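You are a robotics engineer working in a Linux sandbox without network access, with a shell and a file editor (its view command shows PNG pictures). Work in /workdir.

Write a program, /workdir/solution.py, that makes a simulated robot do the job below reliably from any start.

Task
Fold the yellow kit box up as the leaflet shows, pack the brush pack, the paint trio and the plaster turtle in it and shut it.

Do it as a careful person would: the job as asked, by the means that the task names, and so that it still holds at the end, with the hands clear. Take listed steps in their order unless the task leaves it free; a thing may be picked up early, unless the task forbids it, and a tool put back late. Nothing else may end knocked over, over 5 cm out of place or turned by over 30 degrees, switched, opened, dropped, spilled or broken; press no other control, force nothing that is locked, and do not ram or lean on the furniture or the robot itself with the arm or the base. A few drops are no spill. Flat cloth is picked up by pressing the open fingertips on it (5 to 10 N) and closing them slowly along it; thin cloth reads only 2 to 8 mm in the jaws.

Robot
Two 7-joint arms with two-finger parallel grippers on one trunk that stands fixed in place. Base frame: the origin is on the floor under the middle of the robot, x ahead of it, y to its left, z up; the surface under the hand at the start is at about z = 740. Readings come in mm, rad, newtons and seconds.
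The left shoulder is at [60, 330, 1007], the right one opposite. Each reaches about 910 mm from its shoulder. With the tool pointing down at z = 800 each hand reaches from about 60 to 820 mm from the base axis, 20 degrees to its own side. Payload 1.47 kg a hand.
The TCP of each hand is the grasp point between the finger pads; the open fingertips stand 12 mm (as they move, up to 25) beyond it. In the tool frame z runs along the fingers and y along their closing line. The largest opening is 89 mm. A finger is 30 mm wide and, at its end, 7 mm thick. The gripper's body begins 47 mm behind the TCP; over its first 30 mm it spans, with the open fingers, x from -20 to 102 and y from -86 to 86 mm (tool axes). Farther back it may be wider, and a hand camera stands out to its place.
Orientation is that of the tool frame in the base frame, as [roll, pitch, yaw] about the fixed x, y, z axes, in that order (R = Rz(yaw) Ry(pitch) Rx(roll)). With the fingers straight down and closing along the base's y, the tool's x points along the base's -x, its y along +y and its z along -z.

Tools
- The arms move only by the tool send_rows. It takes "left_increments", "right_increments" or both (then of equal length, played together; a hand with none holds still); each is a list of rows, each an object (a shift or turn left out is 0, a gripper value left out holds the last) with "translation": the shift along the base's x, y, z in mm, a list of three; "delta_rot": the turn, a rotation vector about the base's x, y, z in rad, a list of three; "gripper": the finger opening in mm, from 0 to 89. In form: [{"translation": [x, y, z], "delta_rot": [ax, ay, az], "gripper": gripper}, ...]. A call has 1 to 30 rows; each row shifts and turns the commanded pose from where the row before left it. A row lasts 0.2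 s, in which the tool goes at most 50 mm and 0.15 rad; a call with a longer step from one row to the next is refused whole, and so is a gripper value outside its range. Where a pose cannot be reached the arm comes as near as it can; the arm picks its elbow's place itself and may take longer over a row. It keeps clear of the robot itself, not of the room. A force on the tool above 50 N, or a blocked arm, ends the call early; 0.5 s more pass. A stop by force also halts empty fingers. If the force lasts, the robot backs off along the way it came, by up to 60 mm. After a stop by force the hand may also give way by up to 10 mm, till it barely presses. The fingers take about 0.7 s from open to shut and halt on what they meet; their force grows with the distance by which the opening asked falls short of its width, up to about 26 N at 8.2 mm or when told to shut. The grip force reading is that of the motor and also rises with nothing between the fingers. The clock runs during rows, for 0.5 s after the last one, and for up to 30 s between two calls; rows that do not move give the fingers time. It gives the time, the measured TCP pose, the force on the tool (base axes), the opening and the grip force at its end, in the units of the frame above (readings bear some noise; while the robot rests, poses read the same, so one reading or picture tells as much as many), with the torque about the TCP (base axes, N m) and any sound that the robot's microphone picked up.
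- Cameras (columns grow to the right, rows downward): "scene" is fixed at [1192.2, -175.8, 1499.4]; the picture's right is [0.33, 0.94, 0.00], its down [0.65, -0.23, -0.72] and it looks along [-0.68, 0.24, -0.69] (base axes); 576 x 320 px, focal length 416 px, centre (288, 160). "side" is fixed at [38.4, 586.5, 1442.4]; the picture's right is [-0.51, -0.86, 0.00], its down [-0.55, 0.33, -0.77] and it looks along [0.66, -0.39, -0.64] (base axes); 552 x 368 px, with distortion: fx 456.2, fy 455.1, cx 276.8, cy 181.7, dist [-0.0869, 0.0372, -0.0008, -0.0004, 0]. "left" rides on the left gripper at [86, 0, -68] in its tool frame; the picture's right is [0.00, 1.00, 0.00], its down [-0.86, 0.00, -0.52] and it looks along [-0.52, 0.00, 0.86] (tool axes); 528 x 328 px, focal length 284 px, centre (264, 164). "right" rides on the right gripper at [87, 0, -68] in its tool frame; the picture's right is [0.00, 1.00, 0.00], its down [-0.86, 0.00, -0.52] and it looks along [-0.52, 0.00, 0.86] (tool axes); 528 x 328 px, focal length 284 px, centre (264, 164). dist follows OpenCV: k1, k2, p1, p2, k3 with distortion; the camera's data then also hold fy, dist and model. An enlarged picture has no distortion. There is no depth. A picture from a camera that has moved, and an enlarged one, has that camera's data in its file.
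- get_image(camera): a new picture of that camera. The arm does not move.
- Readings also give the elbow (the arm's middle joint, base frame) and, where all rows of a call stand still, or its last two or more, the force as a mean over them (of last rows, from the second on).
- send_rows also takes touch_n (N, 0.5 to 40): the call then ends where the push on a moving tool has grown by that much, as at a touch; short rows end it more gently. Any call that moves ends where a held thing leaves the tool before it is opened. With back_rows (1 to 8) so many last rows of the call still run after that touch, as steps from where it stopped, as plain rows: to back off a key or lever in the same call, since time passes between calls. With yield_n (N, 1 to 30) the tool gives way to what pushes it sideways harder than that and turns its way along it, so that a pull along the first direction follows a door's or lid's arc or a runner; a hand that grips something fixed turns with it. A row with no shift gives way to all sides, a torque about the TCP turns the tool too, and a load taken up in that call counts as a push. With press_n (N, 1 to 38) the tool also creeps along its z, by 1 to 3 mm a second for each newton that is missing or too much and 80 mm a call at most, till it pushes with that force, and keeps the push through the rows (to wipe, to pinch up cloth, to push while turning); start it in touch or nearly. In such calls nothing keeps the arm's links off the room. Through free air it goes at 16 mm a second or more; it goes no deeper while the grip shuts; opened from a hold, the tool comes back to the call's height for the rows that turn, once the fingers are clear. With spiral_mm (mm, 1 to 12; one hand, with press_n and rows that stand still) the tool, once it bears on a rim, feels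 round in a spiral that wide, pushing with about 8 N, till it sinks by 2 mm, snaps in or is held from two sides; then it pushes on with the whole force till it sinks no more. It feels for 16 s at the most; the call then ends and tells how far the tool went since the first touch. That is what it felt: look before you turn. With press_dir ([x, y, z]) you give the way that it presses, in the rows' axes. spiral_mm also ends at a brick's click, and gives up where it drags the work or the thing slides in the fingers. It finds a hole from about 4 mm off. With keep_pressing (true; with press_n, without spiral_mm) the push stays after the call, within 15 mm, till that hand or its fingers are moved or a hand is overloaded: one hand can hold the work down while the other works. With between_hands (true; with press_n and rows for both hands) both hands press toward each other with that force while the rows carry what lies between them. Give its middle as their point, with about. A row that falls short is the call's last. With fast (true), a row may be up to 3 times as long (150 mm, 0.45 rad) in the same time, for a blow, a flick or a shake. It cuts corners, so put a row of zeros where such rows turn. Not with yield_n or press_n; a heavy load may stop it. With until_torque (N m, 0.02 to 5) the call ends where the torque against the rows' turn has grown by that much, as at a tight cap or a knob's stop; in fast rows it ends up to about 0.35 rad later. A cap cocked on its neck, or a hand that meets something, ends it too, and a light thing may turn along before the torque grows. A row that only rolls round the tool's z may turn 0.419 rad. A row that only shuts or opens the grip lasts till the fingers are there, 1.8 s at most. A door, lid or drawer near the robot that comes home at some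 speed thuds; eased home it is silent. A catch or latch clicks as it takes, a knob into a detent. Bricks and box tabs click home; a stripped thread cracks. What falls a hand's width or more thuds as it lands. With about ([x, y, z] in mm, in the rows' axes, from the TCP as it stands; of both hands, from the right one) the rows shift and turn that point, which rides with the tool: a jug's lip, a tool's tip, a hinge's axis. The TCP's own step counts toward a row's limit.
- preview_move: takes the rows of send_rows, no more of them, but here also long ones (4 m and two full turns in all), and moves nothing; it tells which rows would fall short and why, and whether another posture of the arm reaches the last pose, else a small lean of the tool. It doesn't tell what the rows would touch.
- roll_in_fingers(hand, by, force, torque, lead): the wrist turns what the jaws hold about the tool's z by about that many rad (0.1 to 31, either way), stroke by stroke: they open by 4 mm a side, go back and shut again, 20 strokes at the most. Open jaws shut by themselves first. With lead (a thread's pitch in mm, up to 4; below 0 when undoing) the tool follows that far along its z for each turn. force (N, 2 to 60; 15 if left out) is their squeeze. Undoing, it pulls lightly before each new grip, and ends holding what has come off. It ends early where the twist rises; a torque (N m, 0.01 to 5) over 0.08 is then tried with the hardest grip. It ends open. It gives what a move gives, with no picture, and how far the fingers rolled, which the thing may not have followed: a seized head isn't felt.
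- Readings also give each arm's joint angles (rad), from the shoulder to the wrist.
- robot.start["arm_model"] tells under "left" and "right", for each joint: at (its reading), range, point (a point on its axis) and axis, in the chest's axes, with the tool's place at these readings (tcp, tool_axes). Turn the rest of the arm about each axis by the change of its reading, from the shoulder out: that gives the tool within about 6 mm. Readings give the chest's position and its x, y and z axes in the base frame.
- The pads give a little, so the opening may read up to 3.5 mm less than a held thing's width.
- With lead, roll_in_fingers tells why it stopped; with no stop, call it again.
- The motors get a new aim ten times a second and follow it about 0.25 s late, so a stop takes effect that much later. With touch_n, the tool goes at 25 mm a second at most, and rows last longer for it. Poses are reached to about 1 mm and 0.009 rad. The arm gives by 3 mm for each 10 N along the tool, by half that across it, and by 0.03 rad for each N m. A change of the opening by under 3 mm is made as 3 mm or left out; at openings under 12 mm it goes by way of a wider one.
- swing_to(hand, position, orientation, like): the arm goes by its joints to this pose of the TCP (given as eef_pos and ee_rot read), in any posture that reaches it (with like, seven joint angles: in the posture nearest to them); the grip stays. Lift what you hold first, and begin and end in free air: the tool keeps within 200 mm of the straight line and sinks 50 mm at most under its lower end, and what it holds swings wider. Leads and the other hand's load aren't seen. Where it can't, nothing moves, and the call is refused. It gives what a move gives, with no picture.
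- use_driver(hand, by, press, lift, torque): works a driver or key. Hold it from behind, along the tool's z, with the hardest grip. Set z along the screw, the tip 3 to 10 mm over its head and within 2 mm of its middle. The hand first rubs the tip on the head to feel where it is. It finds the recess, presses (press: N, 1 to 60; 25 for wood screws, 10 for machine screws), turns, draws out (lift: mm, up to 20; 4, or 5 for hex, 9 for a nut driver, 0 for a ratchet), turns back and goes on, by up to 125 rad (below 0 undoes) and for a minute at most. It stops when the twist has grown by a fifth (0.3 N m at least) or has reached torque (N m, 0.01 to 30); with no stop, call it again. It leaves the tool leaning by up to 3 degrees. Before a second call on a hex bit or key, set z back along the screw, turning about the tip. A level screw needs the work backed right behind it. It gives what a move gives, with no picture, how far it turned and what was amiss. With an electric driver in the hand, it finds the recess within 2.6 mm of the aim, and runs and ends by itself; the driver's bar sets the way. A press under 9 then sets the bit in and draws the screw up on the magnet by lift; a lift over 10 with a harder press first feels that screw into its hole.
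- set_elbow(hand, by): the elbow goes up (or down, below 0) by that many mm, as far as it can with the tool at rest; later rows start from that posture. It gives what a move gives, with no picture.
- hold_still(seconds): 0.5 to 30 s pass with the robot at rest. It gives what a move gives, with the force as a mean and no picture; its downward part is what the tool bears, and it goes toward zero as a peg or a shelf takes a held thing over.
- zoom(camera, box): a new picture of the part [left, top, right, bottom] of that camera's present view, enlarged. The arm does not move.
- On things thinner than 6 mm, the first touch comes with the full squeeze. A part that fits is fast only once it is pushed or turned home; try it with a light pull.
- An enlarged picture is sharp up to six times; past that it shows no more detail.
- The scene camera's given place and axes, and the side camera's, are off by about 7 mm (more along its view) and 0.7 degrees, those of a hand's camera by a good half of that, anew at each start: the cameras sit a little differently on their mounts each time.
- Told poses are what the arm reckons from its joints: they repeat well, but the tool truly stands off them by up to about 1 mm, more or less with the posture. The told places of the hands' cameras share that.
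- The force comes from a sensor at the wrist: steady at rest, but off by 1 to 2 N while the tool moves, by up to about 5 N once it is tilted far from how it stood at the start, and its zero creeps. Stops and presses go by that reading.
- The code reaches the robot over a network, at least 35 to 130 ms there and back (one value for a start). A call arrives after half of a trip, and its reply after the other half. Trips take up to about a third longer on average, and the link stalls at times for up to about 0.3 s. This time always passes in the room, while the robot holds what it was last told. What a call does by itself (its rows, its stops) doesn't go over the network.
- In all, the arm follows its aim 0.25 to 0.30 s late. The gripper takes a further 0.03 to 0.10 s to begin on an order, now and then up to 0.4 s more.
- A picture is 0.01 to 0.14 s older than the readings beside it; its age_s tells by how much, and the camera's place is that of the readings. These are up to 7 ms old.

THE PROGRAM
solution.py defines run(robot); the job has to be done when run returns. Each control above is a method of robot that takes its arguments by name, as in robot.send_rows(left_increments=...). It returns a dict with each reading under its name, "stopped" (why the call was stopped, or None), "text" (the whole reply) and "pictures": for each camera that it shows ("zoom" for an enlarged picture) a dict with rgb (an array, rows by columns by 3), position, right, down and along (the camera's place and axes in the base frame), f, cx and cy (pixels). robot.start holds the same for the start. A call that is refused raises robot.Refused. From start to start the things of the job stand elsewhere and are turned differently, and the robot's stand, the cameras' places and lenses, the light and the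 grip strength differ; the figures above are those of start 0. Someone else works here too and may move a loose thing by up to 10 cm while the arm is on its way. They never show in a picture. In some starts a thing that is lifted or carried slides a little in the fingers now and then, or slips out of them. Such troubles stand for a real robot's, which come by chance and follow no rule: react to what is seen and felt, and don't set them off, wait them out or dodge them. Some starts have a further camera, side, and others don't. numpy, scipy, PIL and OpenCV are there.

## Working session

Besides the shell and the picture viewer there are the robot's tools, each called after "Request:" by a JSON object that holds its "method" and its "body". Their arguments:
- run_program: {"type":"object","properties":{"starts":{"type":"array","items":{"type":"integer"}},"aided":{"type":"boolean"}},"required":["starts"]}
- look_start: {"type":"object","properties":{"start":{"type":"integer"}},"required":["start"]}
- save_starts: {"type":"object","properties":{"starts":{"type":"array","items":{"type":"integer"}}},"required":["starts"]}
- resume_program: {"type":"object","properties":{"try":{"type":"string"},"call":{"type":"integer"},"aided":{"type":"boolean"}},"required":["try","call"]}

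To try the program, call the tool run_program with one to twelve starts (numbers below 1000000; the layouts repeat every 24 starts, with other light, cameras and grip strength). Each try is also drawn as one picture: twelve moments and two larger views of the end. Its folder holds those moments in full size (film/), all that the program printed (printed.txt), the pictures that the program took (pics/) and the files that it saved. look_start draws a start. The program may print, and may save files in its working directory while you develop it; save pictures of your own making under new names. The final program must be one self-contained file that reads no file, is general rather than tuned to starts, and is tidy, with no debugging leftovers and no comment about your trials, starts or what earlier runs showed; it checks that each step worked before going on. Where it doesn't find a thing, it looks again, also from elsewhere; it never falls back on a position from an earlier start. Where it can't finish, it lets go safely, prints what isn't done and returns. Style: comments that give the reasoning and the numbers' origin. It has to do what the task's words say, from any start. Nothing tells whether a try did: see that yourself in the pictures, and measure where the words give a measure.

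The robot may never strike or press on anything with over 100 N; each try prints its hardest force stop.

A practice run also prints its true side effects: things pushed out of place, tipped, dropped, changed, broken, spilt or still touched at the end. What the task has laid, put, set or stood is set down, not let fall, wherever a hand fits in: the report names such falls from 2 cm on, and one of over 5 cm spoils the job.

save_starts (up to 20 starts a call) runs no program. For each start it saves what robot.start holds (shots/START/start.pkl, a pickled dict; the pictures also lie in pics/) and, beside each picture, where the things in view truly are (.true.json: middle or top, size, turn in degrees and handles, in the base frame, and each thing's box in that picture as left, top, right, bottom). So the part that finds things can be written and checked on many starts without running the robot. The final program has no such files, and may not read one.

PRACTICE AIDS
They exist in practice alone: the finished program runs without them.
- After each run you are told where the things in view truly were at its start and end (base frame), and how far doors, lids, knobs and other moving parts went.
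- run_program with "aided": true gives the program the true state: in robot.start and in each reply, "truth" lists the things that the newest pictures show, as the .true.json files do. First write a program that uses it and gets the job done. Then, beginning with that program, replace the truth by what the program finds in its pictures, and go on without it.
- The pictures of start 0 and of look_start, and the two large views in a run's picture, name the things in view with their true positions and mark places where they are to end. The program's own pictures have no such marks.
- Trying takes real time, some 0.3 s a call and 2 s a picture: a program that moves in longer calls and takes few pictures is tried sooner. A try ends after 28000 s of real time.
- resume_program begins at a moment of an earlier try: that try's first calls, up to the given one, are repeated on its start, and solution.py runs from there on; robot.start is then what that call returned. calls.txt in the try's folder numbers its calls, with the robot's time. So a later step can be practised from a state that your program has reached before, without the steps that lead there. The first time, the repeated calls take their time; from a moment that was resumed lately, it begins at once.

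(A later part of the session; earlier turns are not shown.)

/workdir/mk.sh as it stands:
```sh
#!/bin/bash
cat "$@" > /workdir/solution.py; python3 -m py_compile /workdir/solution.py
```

```bash
cd /workdir && cat p_move.py
```

```text
import re

import numpy as np
import cv2
from scipy.spatial.transform import Rotation as Rot

LEFT, RIGHT = 1, -1
NAME = {LEFT: 'left', RIGHT: 'right'}
TABLE = 740.0
CARD = 1.8


class Trouble(Exception):
    """A step could not be done."""


def cos(a):
    return np.cos(np.radians(a))


def sin(a):
    return np.sin(np.radians(a))


def wrap(a):
    return (a + 180) % 360 - 180


def turn2(v, a):
    v = np.asarray(v, float)
    return v @ np.array([[cos(a), sin(a)], [-sin(a), cos(a)]])


def fingertip(g):
    """How far the fingertips stand beyond the TCP: they ride on 55 mm links."""
    return np.sqrt(55 ** 2 - (g / 2 - 9) ** 2) - 29.8


def attitude(az, lean):
    return Rot.from_rotvec(np.radians([-lean[1], lean[0], 0])) * Rot.from_euler('xz', [180, az], degrees=True)


def tcp_of(w):
    """A way point is [x, y, z, az, lean x, lean y, opening, pad]."""
    R = attitude(w[3], w[4:6])
    return w[:3] - R.apply([0, w[7] * w[6] / 2, fingertip(w[6])]), R


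class Frame:
    def __init__(self, x=0., y=0., yaw=0.):
        self.xy, self.yaw = np.array([x, y], float), float(yaw)

    def out(self, p):
        return self.xy + turn2(p, self.yaw)

    def into(self, p):
        return turn2(np.asarray(p, float) - self.xy, -self.yaw)

    def way(self, side, X, Y, Z, az=0, lean=(0, 0), g=0, pad=0):
        return np.array([*self.out([X, side * Y]), TABLE + Z, side * az + self.yaw,
                         *turn2([lean[0], side * lean[1]], self.yaw), g, side * pad])


ROOM = Frame()


class Arms:
    def __init__(self, robot):
        self.robot, self.now = robot, robot.start
        self.at, self.aim = {}, {}
        for side in NAME:
            az = -side * 180 if self.read(side, 'joint angles')[6] < 0 else side * 180
            self.at[side] = np.array([0, 0, 0, az, 0, 0, self.read(side, 'grip_width'), 0.])
            self.resync(side)

    def read(self, side, what):
        return np.asarray(self.now[f'{NAME[side]}_{what}'], float)

    def pose(self, side):
        return self.read(side, 'eef_pos'), Rot.from_euler('xyz', self.read(side, 'ee_rot'))

    def measured(self, side):
        p, R = self.pose(side)
        w = self.at[side].copy()
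        up = -R.apply([0, 0, 1])
        w[4:6] = up[:2] * np.degrees(np.arccos(np.clip(up[2], -1, 1))) / max(np.hypot(*up[:2]), 1e-9)
        x = (Rot.from_rotvec(np.radians([w[5], -w[4], 0])) * R).apply([1, 0, 0])
        w[3] += wrap(np.degrees(np.arctan2(x[1], x[0])) - w[3])
        w[:3] = p + R.apply([0, w[7] * w[6] / 2, fingertip(w[6])])
        return w

    def resync(self, side):
        self.at[side], self.aim[side] = self.measured(side), self.pose(side)
        self.at[side][6] += 1e-6

    def go(self, paths, step=45, turn=8, carrying=False, **options):
        tracks = {s: [] for s in paths}
        for i in range(max(len(p) for p in paths.values())):
            legs = {s: (tracks[s][-1] if tracks[s] else self.at[s], p[min(i, len(p) - 1)]) for s, p in paths.items()}
            n = 1
            while True:
                cut = {s: np.linspace(a, b, n + 1) for s, (a, b) in legs.items()}
                if all(self.short(c, step, turn) for c in cut.values()):
                    break
                n += 1
            for s in paths:
                tracks[s] += list(cut[s][1:])
        done, count = 0, len(next(iter(tracks.values())))
        while done < count:
            rows = {NAME[s] + '_increments': [self.row(s, w) for w in track[done:done + 30]] for s, track in tracks.items()}
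            self.now = self.robot.send_rows(**rows, **options)
            self.short_of = [f'{k}: {v}' for k, v in self.now.items() if 'reach' in k]
            stop = self.now['stopped'] or ''
            if stop or self.short_of:
                for s in paths:
                    self.resync(s)
                if carrying or 'held thing' not in stop:
                    return False
                # Card that slides off the fingers counts as a lost load: go on with the row that was broken off.
                done += max(int(re.search(r'row (\d+)', stop).group(1)) - 1, 1)
                print('resume', done)
                return done >= count or self.go({s: track[done:] for s, track in tracks.items()}, step + 1, turn + .2, **options)
            done += 30
        return True

    def row(self, side, w):
        p, R = tcp_of(w)
        row = {'translation': (p - self.aim[side][0]).tolist(), 'delta_rot': (R * self.aim[side][1].inv()).as_rotvec().tolist()}
        if w[6] != self.at[side][6]:
            row['gripper'] = round(float(w[6]), 2)
        self.at[side], self.aim[side] = w, (p, R)
        return row

    @staticmethod
    def short(ways, step, turn):
        poses = [tcp_of(w) for w in ways]
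        return np.abs(ways[1, 3:6] - ways[0, 3:6]).max() < 30 and all(
            np.linalg.norm(q[0] - p[0]) <= step and np.degrees((q[1] * p[1].inv()).magnitude()) <= turn
            for p, q in zip(poses, poses[1:]))

    def swing(self, side, way):
        p, R = tcp_of(way)
        self.now = self.robot.swing_to(hand=NAME[side], position=p.tolist(), orientation=R.as_euler('xyz').tolist(),
                                       like=[0, -0.2, 0, 1.9, 0, 1.3, 0])
        self.at[side], self.aim[side] = np.r_[way[:6], self.at[side][6:]], (p, R)
        self.at[side][:3] = p + R.apply([0, 0, fingertip(self.at[side][6])])

    def move(self, side, *ways, **options):
        self.both({side: ways}, **options)

    def both(self, paths, **options):
        if not self.go(paths, **options):
            raise Trouble(f'a move was cut short ({self.now["stopped"] or self.short_of})')

    def raised(self, side, dz=0, z=None, g=None):
        w = self.at[side].copy()
        w[2] = w[2] + dz if z is None else TABLE + z
        if g is not None:
            w[6] = g
        return w

    def grip(self, side, g):
        """Work the fingers with the TCP at rest."""
        self.now = self.robot.send_rows(**{NAME[side] + '_increments': [{'gripper': float(g)}]})
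        w, (p, R) = self.at[side].copy(), self.aim[side]
        w[6] = g
        w[:3] = p + R.apply([0, w[7] * g / 2, fingertip(g)])
        self.at[side] = w
```

```bash
cd /workdir && cat p_fold.py dev.py e7.py lr.py t1.py
```

```text
MIDDLE = np.array([-42., 0.])
SPOTS = [((0, 125), (0, -125)), ((78, 110), (-162, -103)), ((78, -110), (-162, 103)), ((82, 0), (-232, 0))]


class Job:
    def __init__(self, robot):
        self.robot, self.arms = robot, Arms(robot)
        self.box = None
        self.work_x = 510
        self.pin = True

    def note(self, *a):
        pass

    def rest(self, side, z=230):
        return ROOM.way(side, 430, 380, z, 0, (0, 20), 0)

    def press(self, side, way, depth=6):
        """Put the fingertips on the card at `way` and lean on them."""
        a = self.arms
        over, on = way.copy(), way.copy()
        over[2] += 12
        on[2] -= depth
        a.move(side, over)
        a.move(side, way, on, step=12)
        self.note('press', a.read(side, 'wrist_force'))

    def hold(self, side, X, Y, lean, via=120):
        b = self.box
        z = CARD + 6.5 * sin(lean)
        self.arms.move(side, b.way(side, X, Y + 20, via, 0, (0, lean)))
        self.press(side, b.way(side, X, Y, z, 0, (0, lean)), 9)

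    def stroke(self, goal):
        """Slide and turn the flat blank toward `goal`, with a fingertip of each hand on it."""
        a, b = self.arms, self.box
        want = wrap(goal.yaw - b.yaw)
        best = None
        for pair in SPOTS + [p[::-1] for p in SPOTS]:
            d = b.out(pair[0]) - b.out(pair[1])
            axis = wrap(np.degrees(np.arctan2(d[1], d[0])) - 90)
            turn = np.clip(axis + want, -55, 55) - axis
            score = abs(want - turn) + .05 * max(abs(axis), abs(axis + turn))
            if abs(axis) <= 55 and (best is None or score < best[0]):
                best = score, pair, turn
        _, pair, turn = best
        m0, m1 = b.out(MIDDLE), goal.out(MIDDLE)
        if abs(want - turn) > 1:
            m1 = m1 - [45, 0]
        frames = [Frame(*(m0 + t * (m1 - m0) - turn2(MIDDLE, b.yaw + t * turn)), b.yaw + t * turn) for t in np.linspace(0, 1, 9)]
        ways = {}
        for s, spot in zip((LEFT, RIGHT), pair):
            line = np.array([f.out(spot) for f in frames])
            far = np.linalg.norm(line - [60, s * 330], axis=1).max()
            lean = np.array([-np.clip((far - 600) / 7, 0, 25), s * 15])
            low = CARD + 13 * sin(-lean[0]) + 6.5 * sin(15)
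            ways[s] = [np.array([*p, TABLE + low - 3, 0, *lean, 0, 0]) for p in line]
        up = np.array([0, 0, 1, 0, 0, 0, 0, 0])
        a.both({s: [w[0] + 110 * up, w[0] + 14 * up] for s, w in ways.items()})
        a.both({s: w[:1] for s, w in ways.items()}, step=9)
        self.note('press', a.read(LEFT, 'wrist_force'), a.read(RIGHT, 'wrist_force'), pair, turn)
        a.both({s: w[1:] for s, w in ways.items()}, step=11)
        a.both({s: [w[-1] + 12 * up, w[-1] + 110 * up] for s, w in ways.items()})
        self.box = frames[-1]
        self.note('stroke', self.box.xy, self.box.yaw)

    def lift_edge(self, s, way, L, pin=True):
        """Start a flat flap upward with the rubber pad against its edge; way(r, z, lean, g) places the pad's lower edge."""
        a, g = self.arms, 76
        lean = 1.2 if pin else 3
        low = -3 if pin else 0
        a.move(s, way(L + 5, 90, lean, g), way(L + 5, 10, lean, g))
        a.move(s, way(L + 5, low, lean, g), step=5)
        self.note('down', a.read(s, 'wrist_force'), a.read(s, 'wrist_torque') * 1000)
        a.move(s, way(L - 2, low, lean, g), step=3)
        self.note('at edge', a.read(s, 'wrist_force'))
        arc = []
        for t in (0, 1.5, 3, 5, 7, 10, 13, 17, 22, 28, 35, 42, 50, 58, 66):
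            r = L - 2.5 - min(t, 20) / 12
            if pin:
                lean = 1.2 - .72 * min(t, 7) + .3 * max(t - 17, 0)
                low = -3 * np.clip((13 - t) / 6, 0, 1)
            arc.append(way(r * cos(t), r * sin(t) + low, lean, g))
        a.move(s, *arc)
        self.note('lifted', a.read(s, 'wrist_force'))

    def back_wall(self):
        a, b, s = self.arms, self.box, RIGHT
        self.hold(LEFT, -150, 60, 40)
        self.lift_edge(s, lambda r, z, lean, g: b.way(s, -209.6 - r, 30, z, 90, (-lean, 0), g, -1), 50.8)

        def carry(wall, g=0, slack=0, tuck=78, at=25):
            # Angles above the table, seen from the robot's side; the fingertips are 25 mm from the tuck's crease.
            X = -52 - (157.6 - slack) * cos(wall) - at * cos(tuck) - sin(tuck)
            Z = 1 + (157.6 - slack) * sin(wall) + at * sin(tuck) - cos(tuck)
            return b.way(s, X, 30, Z, 90, (tuck - 90, 0), g, -1)
        a.move(s, carry(0, 70, at=40), *[carry(0, g) for g in (60, 45, 30, 15, 0, 0, 0)])
        self.note('pinched', a.read(s, 'wrist_force'), a.read(s, 'grip_width'))
        a.move(LEFT, a.raised(LEFT, 20), b.way(LEFT, -130, 170, 50, 0, (0, 45)))
        b.xy[0] = self.work_x
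        a.both({s: [carry(8)], LEFT: [b.way(LEFT, 0, 170, 50, 0, (0, 45))]}, step=25)
        self.hold(LEFT, 0, 125, 45, 30)
        self.note('pulled', a.read(s, 'wrist_force'))
        a.move(s, *[carry(t, 0, .3, max(78, t - 25)) for t in range(14, 123, 6)])
        self.note('back over', a.read(s, 'wrist_force'))
        a.move(s, *[carry(t, 0, .3, t) for t in (110, 100, 90)])
        self.note('back return', a.read(s, 'wrist_force'))
        a.move(s, carry(90, 50, 0, 90) * [1, 1, 1, 1, 1, 1, 1, 0])
        a.both({s: [a.raised(s, 45)], LEFT: [a.raised(LEFT, 20)]})
        a.both({s: [b.way(s, 80, 120, 220, 90)], LEFT: [a.raised(LEFT, 20)]})

    def front_wall(self):
        a, b, s = self.arms, self.box, RIGHT
        self.hold(LEFT, 5, 70, 45, 40)

        def way(r, z, lean=5, g=50):
            return b.way(s, 52 + r, 35, z, 90, (lean, 0), g, 1)
        self.lift_edge(s, way, 55.7)
        a.move(s, *[way(r * cos(t) + sin(t), 1 + r * sin(t) - cos(t)) for t, r in ((76, 49), (86, 44), (96, 44), (106, 44), (114, 44))])
        self.note('front over', a.read(s, 'wrist_force'))
        a.move(s, way(15, 42), way(20, 110))

    def ears(self, s):
        a, b = self.arms, self.box

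        def way(X, Y, Z=25):
            return b.way(s, X, Y, Z, 0, (0, 57))
        for end in (-1, 1):
            a.move(s, way(end * 40, 175, 50), way(end * 84, 160, 30), way(end * 84, 120))
            a.move(s, *[way(end * X, Y) for X, Y in ((55, 119), (36, 116), (18, 107), (8, 94), (8, 79.5))], step=15)
            self.note('ear', end)
            a.move(s, way(end * 8, 130))

    def side_wall(self, s):
        a, b = self.arms, self.box

        def way(Y, Z, lean=3, g=50):
            return b.way(s, 0, Y, Z, 0, (0, lean), g, -1)
        self.lift_edge(s, lambda r, z, lean, g: way(149.5 + r, z, lean, g), 57, self.pin)
        a.move(s, way(149.5 + 46 * cos(74), 44, 12), way(149.5 + 34 * cos(75), 34, 15))
        self.note('inner up')

        def carry(t, g=0):
            d = 75 + t / 6
            return way(90.8 + 57.5 * cos(t) + 32 * cos(d), 1 + 57.5 * sin(t) + 34 * sin(d), 90 - d, g)
        a.move(s, *[carry(0, g) for g in (38, 26, 14, 0, 0, 0)])
        self.note('pinched', a.read(s, 'wrist_force'))
        a.move(s, *[carry(t) for t in range(9, 91, 9)])
        self.note('outer up', a.read(s, 'wrist_force'))
        a.move(s, *[carry(90, g) for g in (15, 30, 50)])
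        a.move(s, *[way(88 + 34 * cos(t), 58 + 34 * sin(t), 0) for t in (105, 120, 135, 150, 165)])
        self.note('rolled')


np.set_printoptions(precision=1, suppress=True, linewidth=200)
SH={'left front ear':'LFe','right front ear':'RFe','left back ear':'LBe','right back ear':'RBe','front wall':'F','back wall':'B','left outer wall':'LO','left wall top':'LT','left inner wall':'LI','right outer wall':'RO','right wall top':'RT','right inner wall':'RI','lid':'Lid','left lid wing':'LW','right lid wing':'RW','tuck flap':'Tk'}
class Dev(Job):
    def truth(s,r=None):
        t=(r or s.arms.now).get('truth') or []
        if isinstance(t,dict): t=t['things']
        return {x['name'].replace('yellow kit box ',''):x for x in t}
    def ang(s,r=None):
        t=s.truth(r); b=t.get('yellow kit box')
        return ' '.join(f"{SH[k]}={t[k]['now']:.0f}" if k in t else SH[k]+'?' for k in SH if k not in t or abs(t[k]['now'])>=1.5)+(f" box={b['centre']},{wrap(b['yaw']-90):.1f},{b['tilt']}" if b else '')
    def note(s,*a):
        n=s.arms.now; snd=[f'{k}:{v}' for k,v in n.items() if 'sound' in k or 'hear' in k or 'micro' in k]
        print(f"{n['t']:.0f}",*a,'|',s.ang(),*snd)
        if hasattr(type(s.robot),'snap') and getattr(s,'snaps',1): s.robot.snap(str(a[0]))
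    def locate(s):
        b=s.truth().get('yellow kit box') or s.truth(s.robot.get_image(camera='scene'))['yellow kit box']
        s.box=Frame(*b['centre'][:2],wrap(b['yaw']-90))
    def shot(s,P=None,w=420,cam='scene'):
        if hasattr(type(s.robot),'snap'): return
        if not hasattr(s,'cams'): s.cams={}
        if cam not in s.cams: s.cams[cam]=s.robot.start['pictures'].get(cam) or s.robot.get_image(camera=cam)['pictures'][cam]
        c=s.cams[cam]; P=np.array([*s.box.out([-30,0]),790]) if P is None else P
        d=P-c['position']; z=d@c['along']; x=c['cx']+c['f']*(d@c['right'])/z; y=c['cy']+c['f']*(d@c['down'])/z
        a=w/2*c['f']/z; H,W=c['rgb'].shape[:2]; b=a*H/W; x=np.clip(x,a,W-a); y=np.clip(y,b,H-b)
        r=s.robot.zoom(camera=cam,box=[int(x-a),int(y-b),int(x+a),int(y+b)]); print('   shot',s.ang(r))
def run(robot):
    import traceback
    j=Dev(robot)
    try: main(j,j.arms)
    except Exception as e: print('ERR',[f'{f.name}:{f.lineno}' for f in traceback.extract_tb(e.__traceback__)][1:],repr(e))
def main(j,a):
    n0=j.note
    def note(*x):
        n0(*x)
        if x[0] in('at tuck','back over','lifted','ear'): print('   q',np.round(a.read(LEFT,'joint angles'),1),np.round(a.read(RIGHT,'joint angles'),1))
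        if x[0] in('tuck up','back over','back done','front done','ear','lifted','inner up','outer up','rolled'): j.shot()
    j.note=note
    [a.swing(s,j.rest(s)) for s in NAME]; j.locate(); j.shot(w=600)
    for k in range(4):
        G=Frame(618,0,0); j.stroke(G); j.locate()
        if abs(j.box.yaw)<3 and abs(j.box.xy[0]-618)<5: break
    a.move(RIGHT,j.rest(RIGHT))
    j.back_wall(); j.note('back done')
    j.locate()
    j.front_wall(); j.note('front done')
    a.both({LEFT:[a.raised(LEFT,20),a.raised(LEFT,80)],RIGHT:[j.rest(RIGHT,150)]}); j.locate()
    j.hold(LEFT,0,125,45,60); j.ears(RIGHT); j.note('ears'); j.locate()
    j.side_wall(RIGHT)
import pickle,lsim,sys,importlib
def load(*parts):
    src=''.join(open(p).read() for p in parts); open('/tmp/sol_l.py','w').write(src); ns={}; exec(compile(src,'/tmp/sol_l.py','exec'),ns); return ns
PARK={'brush pack':(500,-400,0),'paint trio':(620,-400,0),'plaster turtle':(560,400,0)}
from lr import *
globals().update(load('p_move.py','p_fold.py','dev.py','e7.py'))
r=lsim.Robot(7,box=(610,0,5),items=PARK); r.eye=np.array([200,-500,250])
run(r); r.report(); r.film=r.film[-15:]; r.sheet(cols=5)
```

View /workdir/start0/pics/000_scene.png

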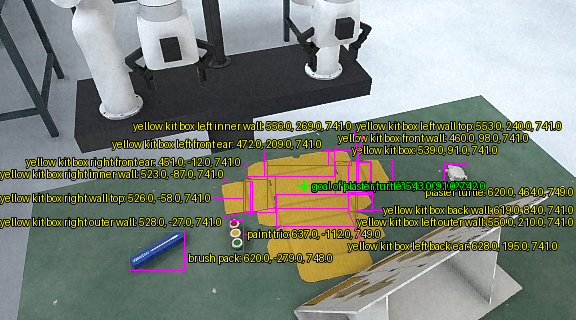

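```bash
cd /workdir && ls runs v && cat shots/0/pics/*scene.true.json | head -c 3500
```

```text
runs:
003_start0
004_start0
005_start0
006_start0
007_start0
008_start0
009_start0
010_start0
011_start0
012_start17
012_start19
013_start17
014_start17
015_start17
016_start17

v:
a.png
b.png
scenes.png
{"time_s": 0.0, "things": [{"name": "yellow kit box", "centre": [539.0, 91.0, 741.0], "size": [181.0, 104.0, 2.0], "yaw": -95.0, "tilt": 0, "foot_top_z": [740.0, 742.0], "box": [267, 165, 348, 208]}, {"name": "brush pack", "centre": [620.0, -279.0, 748.0], "size": [115.0, 22.0, 16.0], "yaw": 111.0, "tilt": 0, "foot_top_z": [740.0, 756.0], "box": [129, 231, 184, 270]}, {"name": "yellow kit box inside", "top": [543.0, 91.0, 742.0], "size": [142.0, 78.0], "yaw": -95.0}, {"name": "paint trio", "centre": [637.0, -112.0, 749.0], "size": [74.0, 22.0, 18.0], "yaw": 174.0, "tilt": 0, "foot_top_z": [740.0, 758.0], "box": [229, 220, 243, 251]}, {"name": "plaster turtle", "centre": [620.0, 464.0, 749.0], "size": [57.0, 48.0, 19.0], "yaw": 172.0, "tilt": 0, "foot_top_z": [740.0, 759.0], "box": [444, 164, 467, 181]}, {"name": "yellow kit box left front ear", "centre": [472.0, 209.0, 741.0], "handles": [[477.0, 226.0, 741.0]], "moves": "turns", "axis": [1.0, -0.09, 0.0], "pivot": [467.0, 187.0, 741.0], "now": -0.0, "shut_open": [90.0, 0.0], "box": [328, 150, 351, 165]}, {"name": "yellow kit box front wall", "centre": [460.0, 98.0, 741.0], "moves": "turns", "axis": [0.09, 1.0, 0.0], "pivot": [488.0, 96.0, 741.0], "now": 0.0, "shut_open": [90.0, 0.0], "box": [264, 151, 334, 176]}, {"name": "yellow kit box left outer wall", "centre": [550.0, 210.0, 741.0], "moves": "turns", "axis": [1.0, -0.09, 0.0], "pivot": [548.0, 182.0, 741.0], "now": 0.0, "shut_open": [90.0, 0.0], "box": [335, 161, 370,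 194]}, {"name": "yellow kit box left wall top", "centre": [553.0, 240.0, 741.0], "moves": "turns", "axis": [1.0, -0.09, 0.0], "pivot": [553.0, 237.0, 741.0], "now": -0.0, "shut_open": [90.0, 0.0], "box": [356, 162, 371, 190]}, {"name": "yellow kit box left inner wall", "centre": [556.0, 269.0, 741.0], "handles": [[558.0, 289.0, 741.0]], "moves": "turns", "axis": [1.0, -0.09, 0.0], "pivot": [553.0, 242.0, 741.0], "now": -0.0, "shut_open": [90.0, 0.0], "box": [358, 159, 392, 189]}, {"name": "yellow kit box right inner wall", "centre": [523.0, -87.0, 741.0], "handles": [[521.0, -107.0, 741.0]], "moves": "turns", "axis": [-1.0, 0.09, 0.0], "pivot": [525.0, -60.0, 741.0], "now": -0.0, "shut_open": [90.0, 0.0], "box": [221, 181, 250, 215]}, {"name": "yellow kit box right wall top", "centre": [526.0, -58.0, 741.0], "moves": "turns", "axis": [-1.0, 0.09, 0.0], "pivot": [526.0, -55.0, 741.0], "now": -0.0, "shut_open": [90.0, 0.0], "box": [243, 181, 252, 211]}, {"name": "yellow kit box right front ear", "centre": [451.0, -12.0, 741.0], "handles": [[453.0, -30.0, 741.0]], "moves": "turns", "axis": [-1.0, 0.09, 0.0], "pivot": [451.0, 10.0, 741.0], "now": -0.0, "shut_open": [90.0, 0.0], "box": [247, 161, 267, 179]}, {"name": "yellow kit box right outer wall", "centre": [528.0, -27.0, 741.0], "moves": "turns", "axis": [-1.0, 0.09, 0.0], "pivot": [531.0, 1.0, 741.0], "now": 0.0, "shut_open": [90.0, 0.0], "box": [245, 176, 275, 212]}, {"name": "yellow kit box left back ear", "centre": [628.0, 195.0, 741.0], "handles": [[625.0, 212.0, 741.0]], "moves": "turns", "axis": [1.0, -0.09, 0.0], "pivot": [628.0, 172.0, 741.0], "now": 0.0, "shut_open": [90.0, 0.0], "box": [348, 192, 372, 211]}, {"name": "yellow kit box back wall", "centre": [619.0, 84.0, 741.0], "moves": "turns", "axis": [-0.09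, -1.0, 0.0], "pivot": [591.0, 86.0, 741.0], "now": 0.0, "shut_open": [90.0, 0.0], "box": [276, 194, 355, 226]}]}
```

```bash
cd /workdir && ./mk.sh p_move.py p_fold.py dev.py e7.py && wc solution.py && cat sheet.py
```

```text
  372  2040 16508 solution.py
import sys,glob,cv2,numpy as np,os
run=sorted(glob.glob('runs/*'),key=os.path.getmtime)[-1] if sys.argv[1]=='last' else glob.glob(f'runs/{sys.argv[1]}*')[0]
fs=[f for f in sorted(glob.glob(run+'/pics/*.png')) if not os.path.basename(f).startswith('000')]
cols=int(sys.argv[2]) if len(sys.argv)>2 else 3
if len(sys.argv)>3: fs=eval('fs['+sys.argv[3]+']') if ':' in sys.argv[3] else [fs[int(i)] for i in sys.argv[3].split(',')]
W=int(sys.argv[4]) if len(sys.argv)>4 else 520
ims=[]
for f in fs:
    im=cv2.imread(f); im=cv2.resize(im,(W,int(W*.6)),interpolation=cv2.INTER_AREA); cv2.putText(im,os.path.basename(f)[:-4],(4,14),0,.5,(0,0,255),1); ims.append(im)
while len(ims)%cols: ims.append(ims[0]*0)
cv2.imwrite('v/a.png',np.vstack([np.hstack(ims[i:i+cols]) for i in range(0,len(ims),cols)])); print(run,len(fs))
```

Request:
{"method": "run_program", "body": {"starts": [17], "aided": true}}

```text
start 17: the program ran to its end; ended at 118 s after 74 calls; force stops 0; side effects: kit box right side is still touched; picture: runs/017_start17/film.png
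truly, at the start (base frame, mm): yellow kit box middle [646.0, -32.0, 741.0], turned 113.0 degrees; brush pack middle [734.0, -356.0, 748.0], turned -97.0 degrees; yellow kit box inside top [643.0, -33.0, 742.0], turned 113.0 degrees; paint trio middle [621.0, -321.0, 749.0], turned 135.0 degrees; plaster turtle middle [585.0, 272.0, 749.0], turned 16.0 degrees; yellow kit box right inner wall middle [577.0, 133.0, 741.0], turned to 0.0 degrees (shut 90.0, open 0.0); yellow kit box left lid wing middle [539.0, -189.0, 741.0], turned to 0.0 degrees (shut 90.0, open 0.0); yellow kit box tuck flap middle [430.0, -123.0, 741.0], turned to -0.0 degrees (shut 90.0, open 0.0); yellow kit box right back ear middle [531.0, 40.0, 741.0], turned to 0.0 degrees (shut 90.0, open 0.0); yellow kit box right lid wing middle [459.0, 1.0, 741.0], turned to 0.0 degrees (shut 90.0, open 0.0); yellow kit box right wall top middle [588.0, 106.0, 741.0], turned to 0.0 degrees (shut 90.0, open 0.0); yellow kit box lid middle [500.0, -94.0, 741.0], turned to -0.0 degrees (shut 90.0, open 0.0); yellow kit box right outer wall middle [600.0, 78.0, 741.0], turned to -0.0 degrees (shut 90.0, open 0.0); yellow kit box left back ear middle [618.0, -164.0, 741.0], turned to 0.0 degrees (shut 90.0, open 0.0); yellow kit box back wall middle [573.0, -63.0, 741.0], turned to -0.0 degrees (shut 90.0, open 0.0); yellow kit box right front ear middle [675.0, 101.0, 741.0], turned to -0.0 degrees (shut 90.0, open 0.0)
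truly, at the end (base frame, mm): yellow kit box middle [622.0, -3.0, 741.0], turned 92.0 degrees; brush pack middle [734.0, -356.0, 748.0], turned -97.0 degrees; yellow kit box inside top [618.0, -3.0, 742.0], turned 92.0 degrees; paint trio middle [621.0, -321.0, 749.0], turned 135.0 degrees; plaster turtle middle [585.0, 272.0, 749.0], turned 16.0 degrees; yellow kit box right wall top middle [617.0, 147.0, 741.0], turned to 0.7 degrees (shut 90.0, open 0.0); yellow kit box right outer wall middle [618.0, 116.0, 741.0], turned to -0.0 degrees (shut 90.0, open 0.0); yellow kit box right inner wall middle [617.0, 176.0, 741.0], turned to -0.0 degrees (shut 90.0, open 0.0); yellow kit box right front ear middle [697.0, 111.0, 741.0], turned to 0.0 degrees (shut 90.0, open 0.0); yellow kit box right back ear middle [540.0, 106.0, 741.0], turned to 0.2 degrees (shut 90.0, open 0.0); yellow kit box front wall middle [702.0, 0.0, 741.0], turned to 0.0 degrees (shut 90.0, open 0.0); yellow kit box back wall middle [542.0, -5.0, 741.0], turned to -0.0 degrees (shut 90.0, open 0.0); yellow kit box left outer wall middle [626.0, -122.0, 741.0], turned to -0.0 degrees (shut 90.0, open 0.0); yellow kit box left front ear middle [704.0, -111.0, 741.0], turned to 0.0 degrees (shut 90.0, open 0.0); yellow kit box left back ear middle [547.0, -116.0, 741.0], turned to 0.0 degrees (shut 90.0, open 0.0); yellow kit box left wall top middle [627.0, -152.0, 741.0], turned to 0.2 degrees (shut 90.0, open 0.0)
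truly, parts that move: yellow kit box right inner wall turns from 90 (shut) to 0 (open) degrees: 0 at the start, 0 to 0 on the way, -0 at the end; yellow kit box left lid wing turns from 90 (shut) to 0 (open) degrees: 0 at the start, 0 to 0.1 on the way, 0.1 at the end; yellow kit box tuck flap turns from 90 (shut) to 0 (open) degrees: -0 at the start, -0 to 0.1 on the way, 0.1 at the end; yellow kit box right back ear turns from 90 (shut) to 0 (open) degrees: 0 at the start, 0 to 0.2 on the way, 0.2 at the end; yellow kit box right lid wing turns from 90 (shut) to 0 (open) degrees: 0 at the start, 0 to 0.4 on the way, 0.4 at the end; yellow kit box right wall top turns from 90 (shut) to 0 (open) degrees: 0 at the start, 0 to 0.7 on the way, 0.7 at the end; yellow kit box lid turns from 90 (shut) to 0 (open) degrees: -0 at the start, -0 to 0.1 on the way, 0 at the end; yellow kit box right outer wall turns from 90 (shut) to 0 (open) degrees: -0 at the start, -0 to -0 on the way, -0 at the end
 | LFe? F? LO? LT? LI? box=[622.0, -2.0, 741.0],2.0,0
   q [ 0.1  0.4  0.   2.2  1.3  0.8 -0.9] [ 0.4  0.5  0.2  1.5 -0.   1.3  2.1]
   shot LFe? F? LO? LT? LI? box=[622.0, -2.0, 741.0],2.0,0
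61 back return [ 0.2 -0.2 -0.1] | LFe? F? LO? LT? LI? box=[622.0, -2.0, 741.0],2.0,0
66 back done | LFe? LBe? F? LI? LW? box=[622.0, -2.0, 741.0],2.0,0
   shot LFe? LBe? F? LI? LW? box=[622.0, -2.0, 741.0],2.0,0
69 press [0.  0.7 2.4] | LBe? LT? LI? LW? Tk? box=[622.0, -3.0, 741.0],2.0,0
73 down [-1.6 -1.3  4. ] [50. 80. 10.] | LBe? Lid? LW? RW? Tk? box=[622.0, -3.0, 741.0],2.0,0
74 at edge [ 1.9 -0.2  2.9] | LBe? Lid? LW? RW? Tk? box=[622.0, -3.0, 741.0],2.0,0
79 lifted [ 0.3 -0.3  0. ] | LI? Lid? LW? RW? Tk? box=[622.0, -3.0, 741.0],2.0,0
   q [ 0.2  0.7  0.1  1.7  1.1  0.8 -0.6] [ 0.4  1.1  0.1  0.7 -0.   1.5  2. ]
   shot LI? Lid? LW? RW? Tk? box=[622.0, -3.0, 741.0],2.0,0
80 front over [ 0.2 -0.4  0.1] | LI? Lid? LW? RW? Tk? box=[622.0, -3.0, 741.0],2.0,0
82 front done | LBe? LI? Lid? LW? Tk? box=[622.0, -3.0, 741.0],2.0,0
   shot LBe? LI? Lid? LW? Tk? box=[622.0, -3.0, 741.0],2.0,0
88 press [-0.4  0.2  2.6] | LBe? LT? LI? LW? Tk? box=[622.0, -3.0, 741.0],2.0,0
93 ear -1 | F? Lid? LW? RW? Tk? box=[622.0, -3.0, 741.0],2.0,0
   q [ 0.1  0.7  0.   1.8  1.1  0.9 -0.7] [-0.2  0.8  0.4  1.7  1.   0.9 -0.7]
   shot F? Lid? LW? RW? Tk? box=[622.0, -3.0, 741.0],2.0,0
99 ear 1 | B? Lid? LW? RW? Tk? box=[622.0, -3.0, 741.0],2.0,0
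   q [ 0.1  0.7  0.   1.8  1.1  0.9 -0.7] [-0.2  0.8  0.4  1.7  1.   0.9 -0.7]
   shot B? Lid? LW? RW? Tk? box=[622.0, -3.0, 741.0],2.0,0
101 ears | B? Lid? LW? RW? Tk? box=[622.0, -3.0, 741.0],2.0,0
105 down [-1.7 -1.   6.3] [ 20. 100.  20.] | B? Lid? LW? RW? Tk? box=[622.0, -3.0, 741.0],2.0,0
106 at edge [-0.8 -3.9  6.1] | B? Lid? LW? RW? Tk? box=[622.0, -3.0, 741.0],2.0,0
110 lifted [ 0.3 -0.3 -0.1] | B? Lid? LW? RW? Tk? box=[622.0, -3.0, 741.0],2.0,0
   q [ 0.1  0.7  0.   1.8  1.1  0.9 -0.7] [0.2 0.6 0.  1.7 0.2 0.8 0.1]
   shot B? Lid? LW? RW? Tk? box=[622.0, -3.0, 741.0],2.0,0
111 inner up | B? Lid? LW? RW? Tk? box=[622.0, -3.0, 741.0],2.0,0
   shot B? Lid? LW? RW? Tk? box=[622.0, -3.0, 741.0],2.0,0
113 pinched [-0.2 -0.1  0. ] | B? Lid? LW? RW? Tk? box=[622.0, -3.0, 741.0],2.0,0
115 outer up [ 0.3 -0.5 -0.1] | B? Lid? LW? RW? Tk? box=[622.0, -3.0, 741.0],2.0,0
   shot B? Lid? LW? RW? Tk? box=[622.0, -3.0, 741.0],2.0,0
118 rolled | LI? Lid? LW? RW? Tk? box=[622.0, -3.0, 741.0],2.0,0
   shot LI? Lid? LW? RW? Tk? box=[622.0, -3.0, 741.0],2.0,0
```

```bash
cd /workdir && head -30 runs/017_start17/printed.txt | cut -c1-200; python3 sheet.py last 4 0:8 480
```

```text
   shot LFe? RFe? RBe? F? RW? box=[646.0, -32.0, 741.0],23.0,0
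11 press [-1.1  0.7  3.6] [-0.6 -0.5  3. ] ((0, 125), (0, -125)) -23.0 | F? Lid? LW? RW? Tk? box=[647.0, -32.0, 741.0],23.0,0
15 stroke [618.   0.] 0.0 | F? Lid? LW? RW? Tk? box=[626.0, -8.0, 741.0],9.0,0
17 press [-1.8  0.7  4.6] [ 0.4 -0.5  2.2] ((0, 125), (0, -125)) -9.0 | B? Lid? LW? RW? Tk? box=[626.0, -8.0, 741.0],9.0,0
22 stroke [618.   0.] 0.0 | F? Lid? LW? RW? Tk? box=[624.0, -3.0, 741.0],4.0,0
24 press [-1.2  0.3  4.4] [-1.  -1.4  3.7] ((0, 125), (0, -125)) -4.0 | B? Lid? LW? RW? Tk? box=[624.0, -3.0, 741.0],4.0,0
28 stroke [618.   0.] 0.0 | F? Lid? LW? RW? Tk? box=[621.0, -2.0, 741.0],2.0,0
35 press [-5.4  2.6 17. ] | LFe? F? LO? LT? LI? box=[622.0, -2.0, 741.0],2.0,0
40 down [-1.3 -0.7  5.4] [-70.   0.  20.] | LFe? F? LO? LT? LI? box=[622.0, -2.0, 741.0],2.0,0
42 at edge [-4.9 -1.2  8.6] | LFe? F? LO? LT? LI? box=[622.0, -2.0, 741.0],2.0,0
resume 5
46 lifted [-0.7 -0.4 -0.4] | LFe? RFe? F? LT? LI? box=[622.0, -2.0, 741.0],2.0,0
   q [ 0.3  0.4  0.1  2.3  1.4  0.6 -0.8] [ 0.3  0.2  0.3  2.4 -0.4  0.5  2.6]
   shot LFe? RFe? F? LT? LI? box=[622.0, -2.0, 741.0],2.0,0
49 pinched [ 0.2 -0.3  0.2] 0.0 | LFe? F? LO? LT? LI? box=[622.0, -2.0, 741.0],2.0,0
55 press [ 0.  -0.2 -0.3] | LFe? LBe? LO? LT? LI? box=[622.0, -2.0, 741.0],2.0,0
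55 pulled [ 0.  -0.3  0.1] | LFe? LBe? LO? LT? LI? box=[622.0, -2.0, 741.0],2.0,0
60 back over [ 0.4 -0.3 -0.5] | LFe? F? LO? LT? LI? box=[622.0, -2.0, 741.0],2.0,0
   q [ 0.1  0.4  0.   2.2  1.3  0.8 -0.9] [ 0.4  0.5  0.2  1.5 -0.   1.3  2.1]
   shot LFe? F? LO? LT? LI? box=[622.0, -2.0, 741.0],2.0,0
61 back return [ 0.2 -0.2 -0.1] | LFe? F? LO? LT? LI? box=[622.0, -2.0, 741.0],2.0,0
66 back done | LFe? LBe? F? LI? LW? box=[622.0, -2.0, 741.0],2.0,0
   shot LFe? LBe? F? LI? LW? box=[622.0, -2.0, 741.0],2.0,0
69 press [0.  0.7 2.4] | LBe? LT? LI? LW? Tk? box=[622.0, -3.0, 741.0],2.0,0
73 down [-1.6 -1.3  4. ] [50. 80. 10.] | LBe? Lid? LW? RW? Tk? box=[622.0, -3.0, 741.0],2.0,0
74 at edge [ 1.9 -0.2  2.9] | LBe? Lid? LW? RW? Tk? box=[622.0, -3.0, 741.0],2.0,0
79 lifted [ 0.3 -0.3  0. ] | LI? Lid? LW? RW? Tk? box=[622.0, -3.0, 741.0],2.0,0
   q [ 0.2  0.7  0.1  1.7  1.1  0.8 -0.6] [ 0.4  1.1  0.1  0.7 -0.   1.5  2. ]
   shot LI? Lid? LW? RW? Tk? box=[622.0, -3.0, 741.0],2.0,0
80 front over [ 0.2 -0.4  0.1] | LI? Lid? LW? RW? Tk? box=[622.0, -3.0, 741.0],2.0,0
runs/017_start17 8
```

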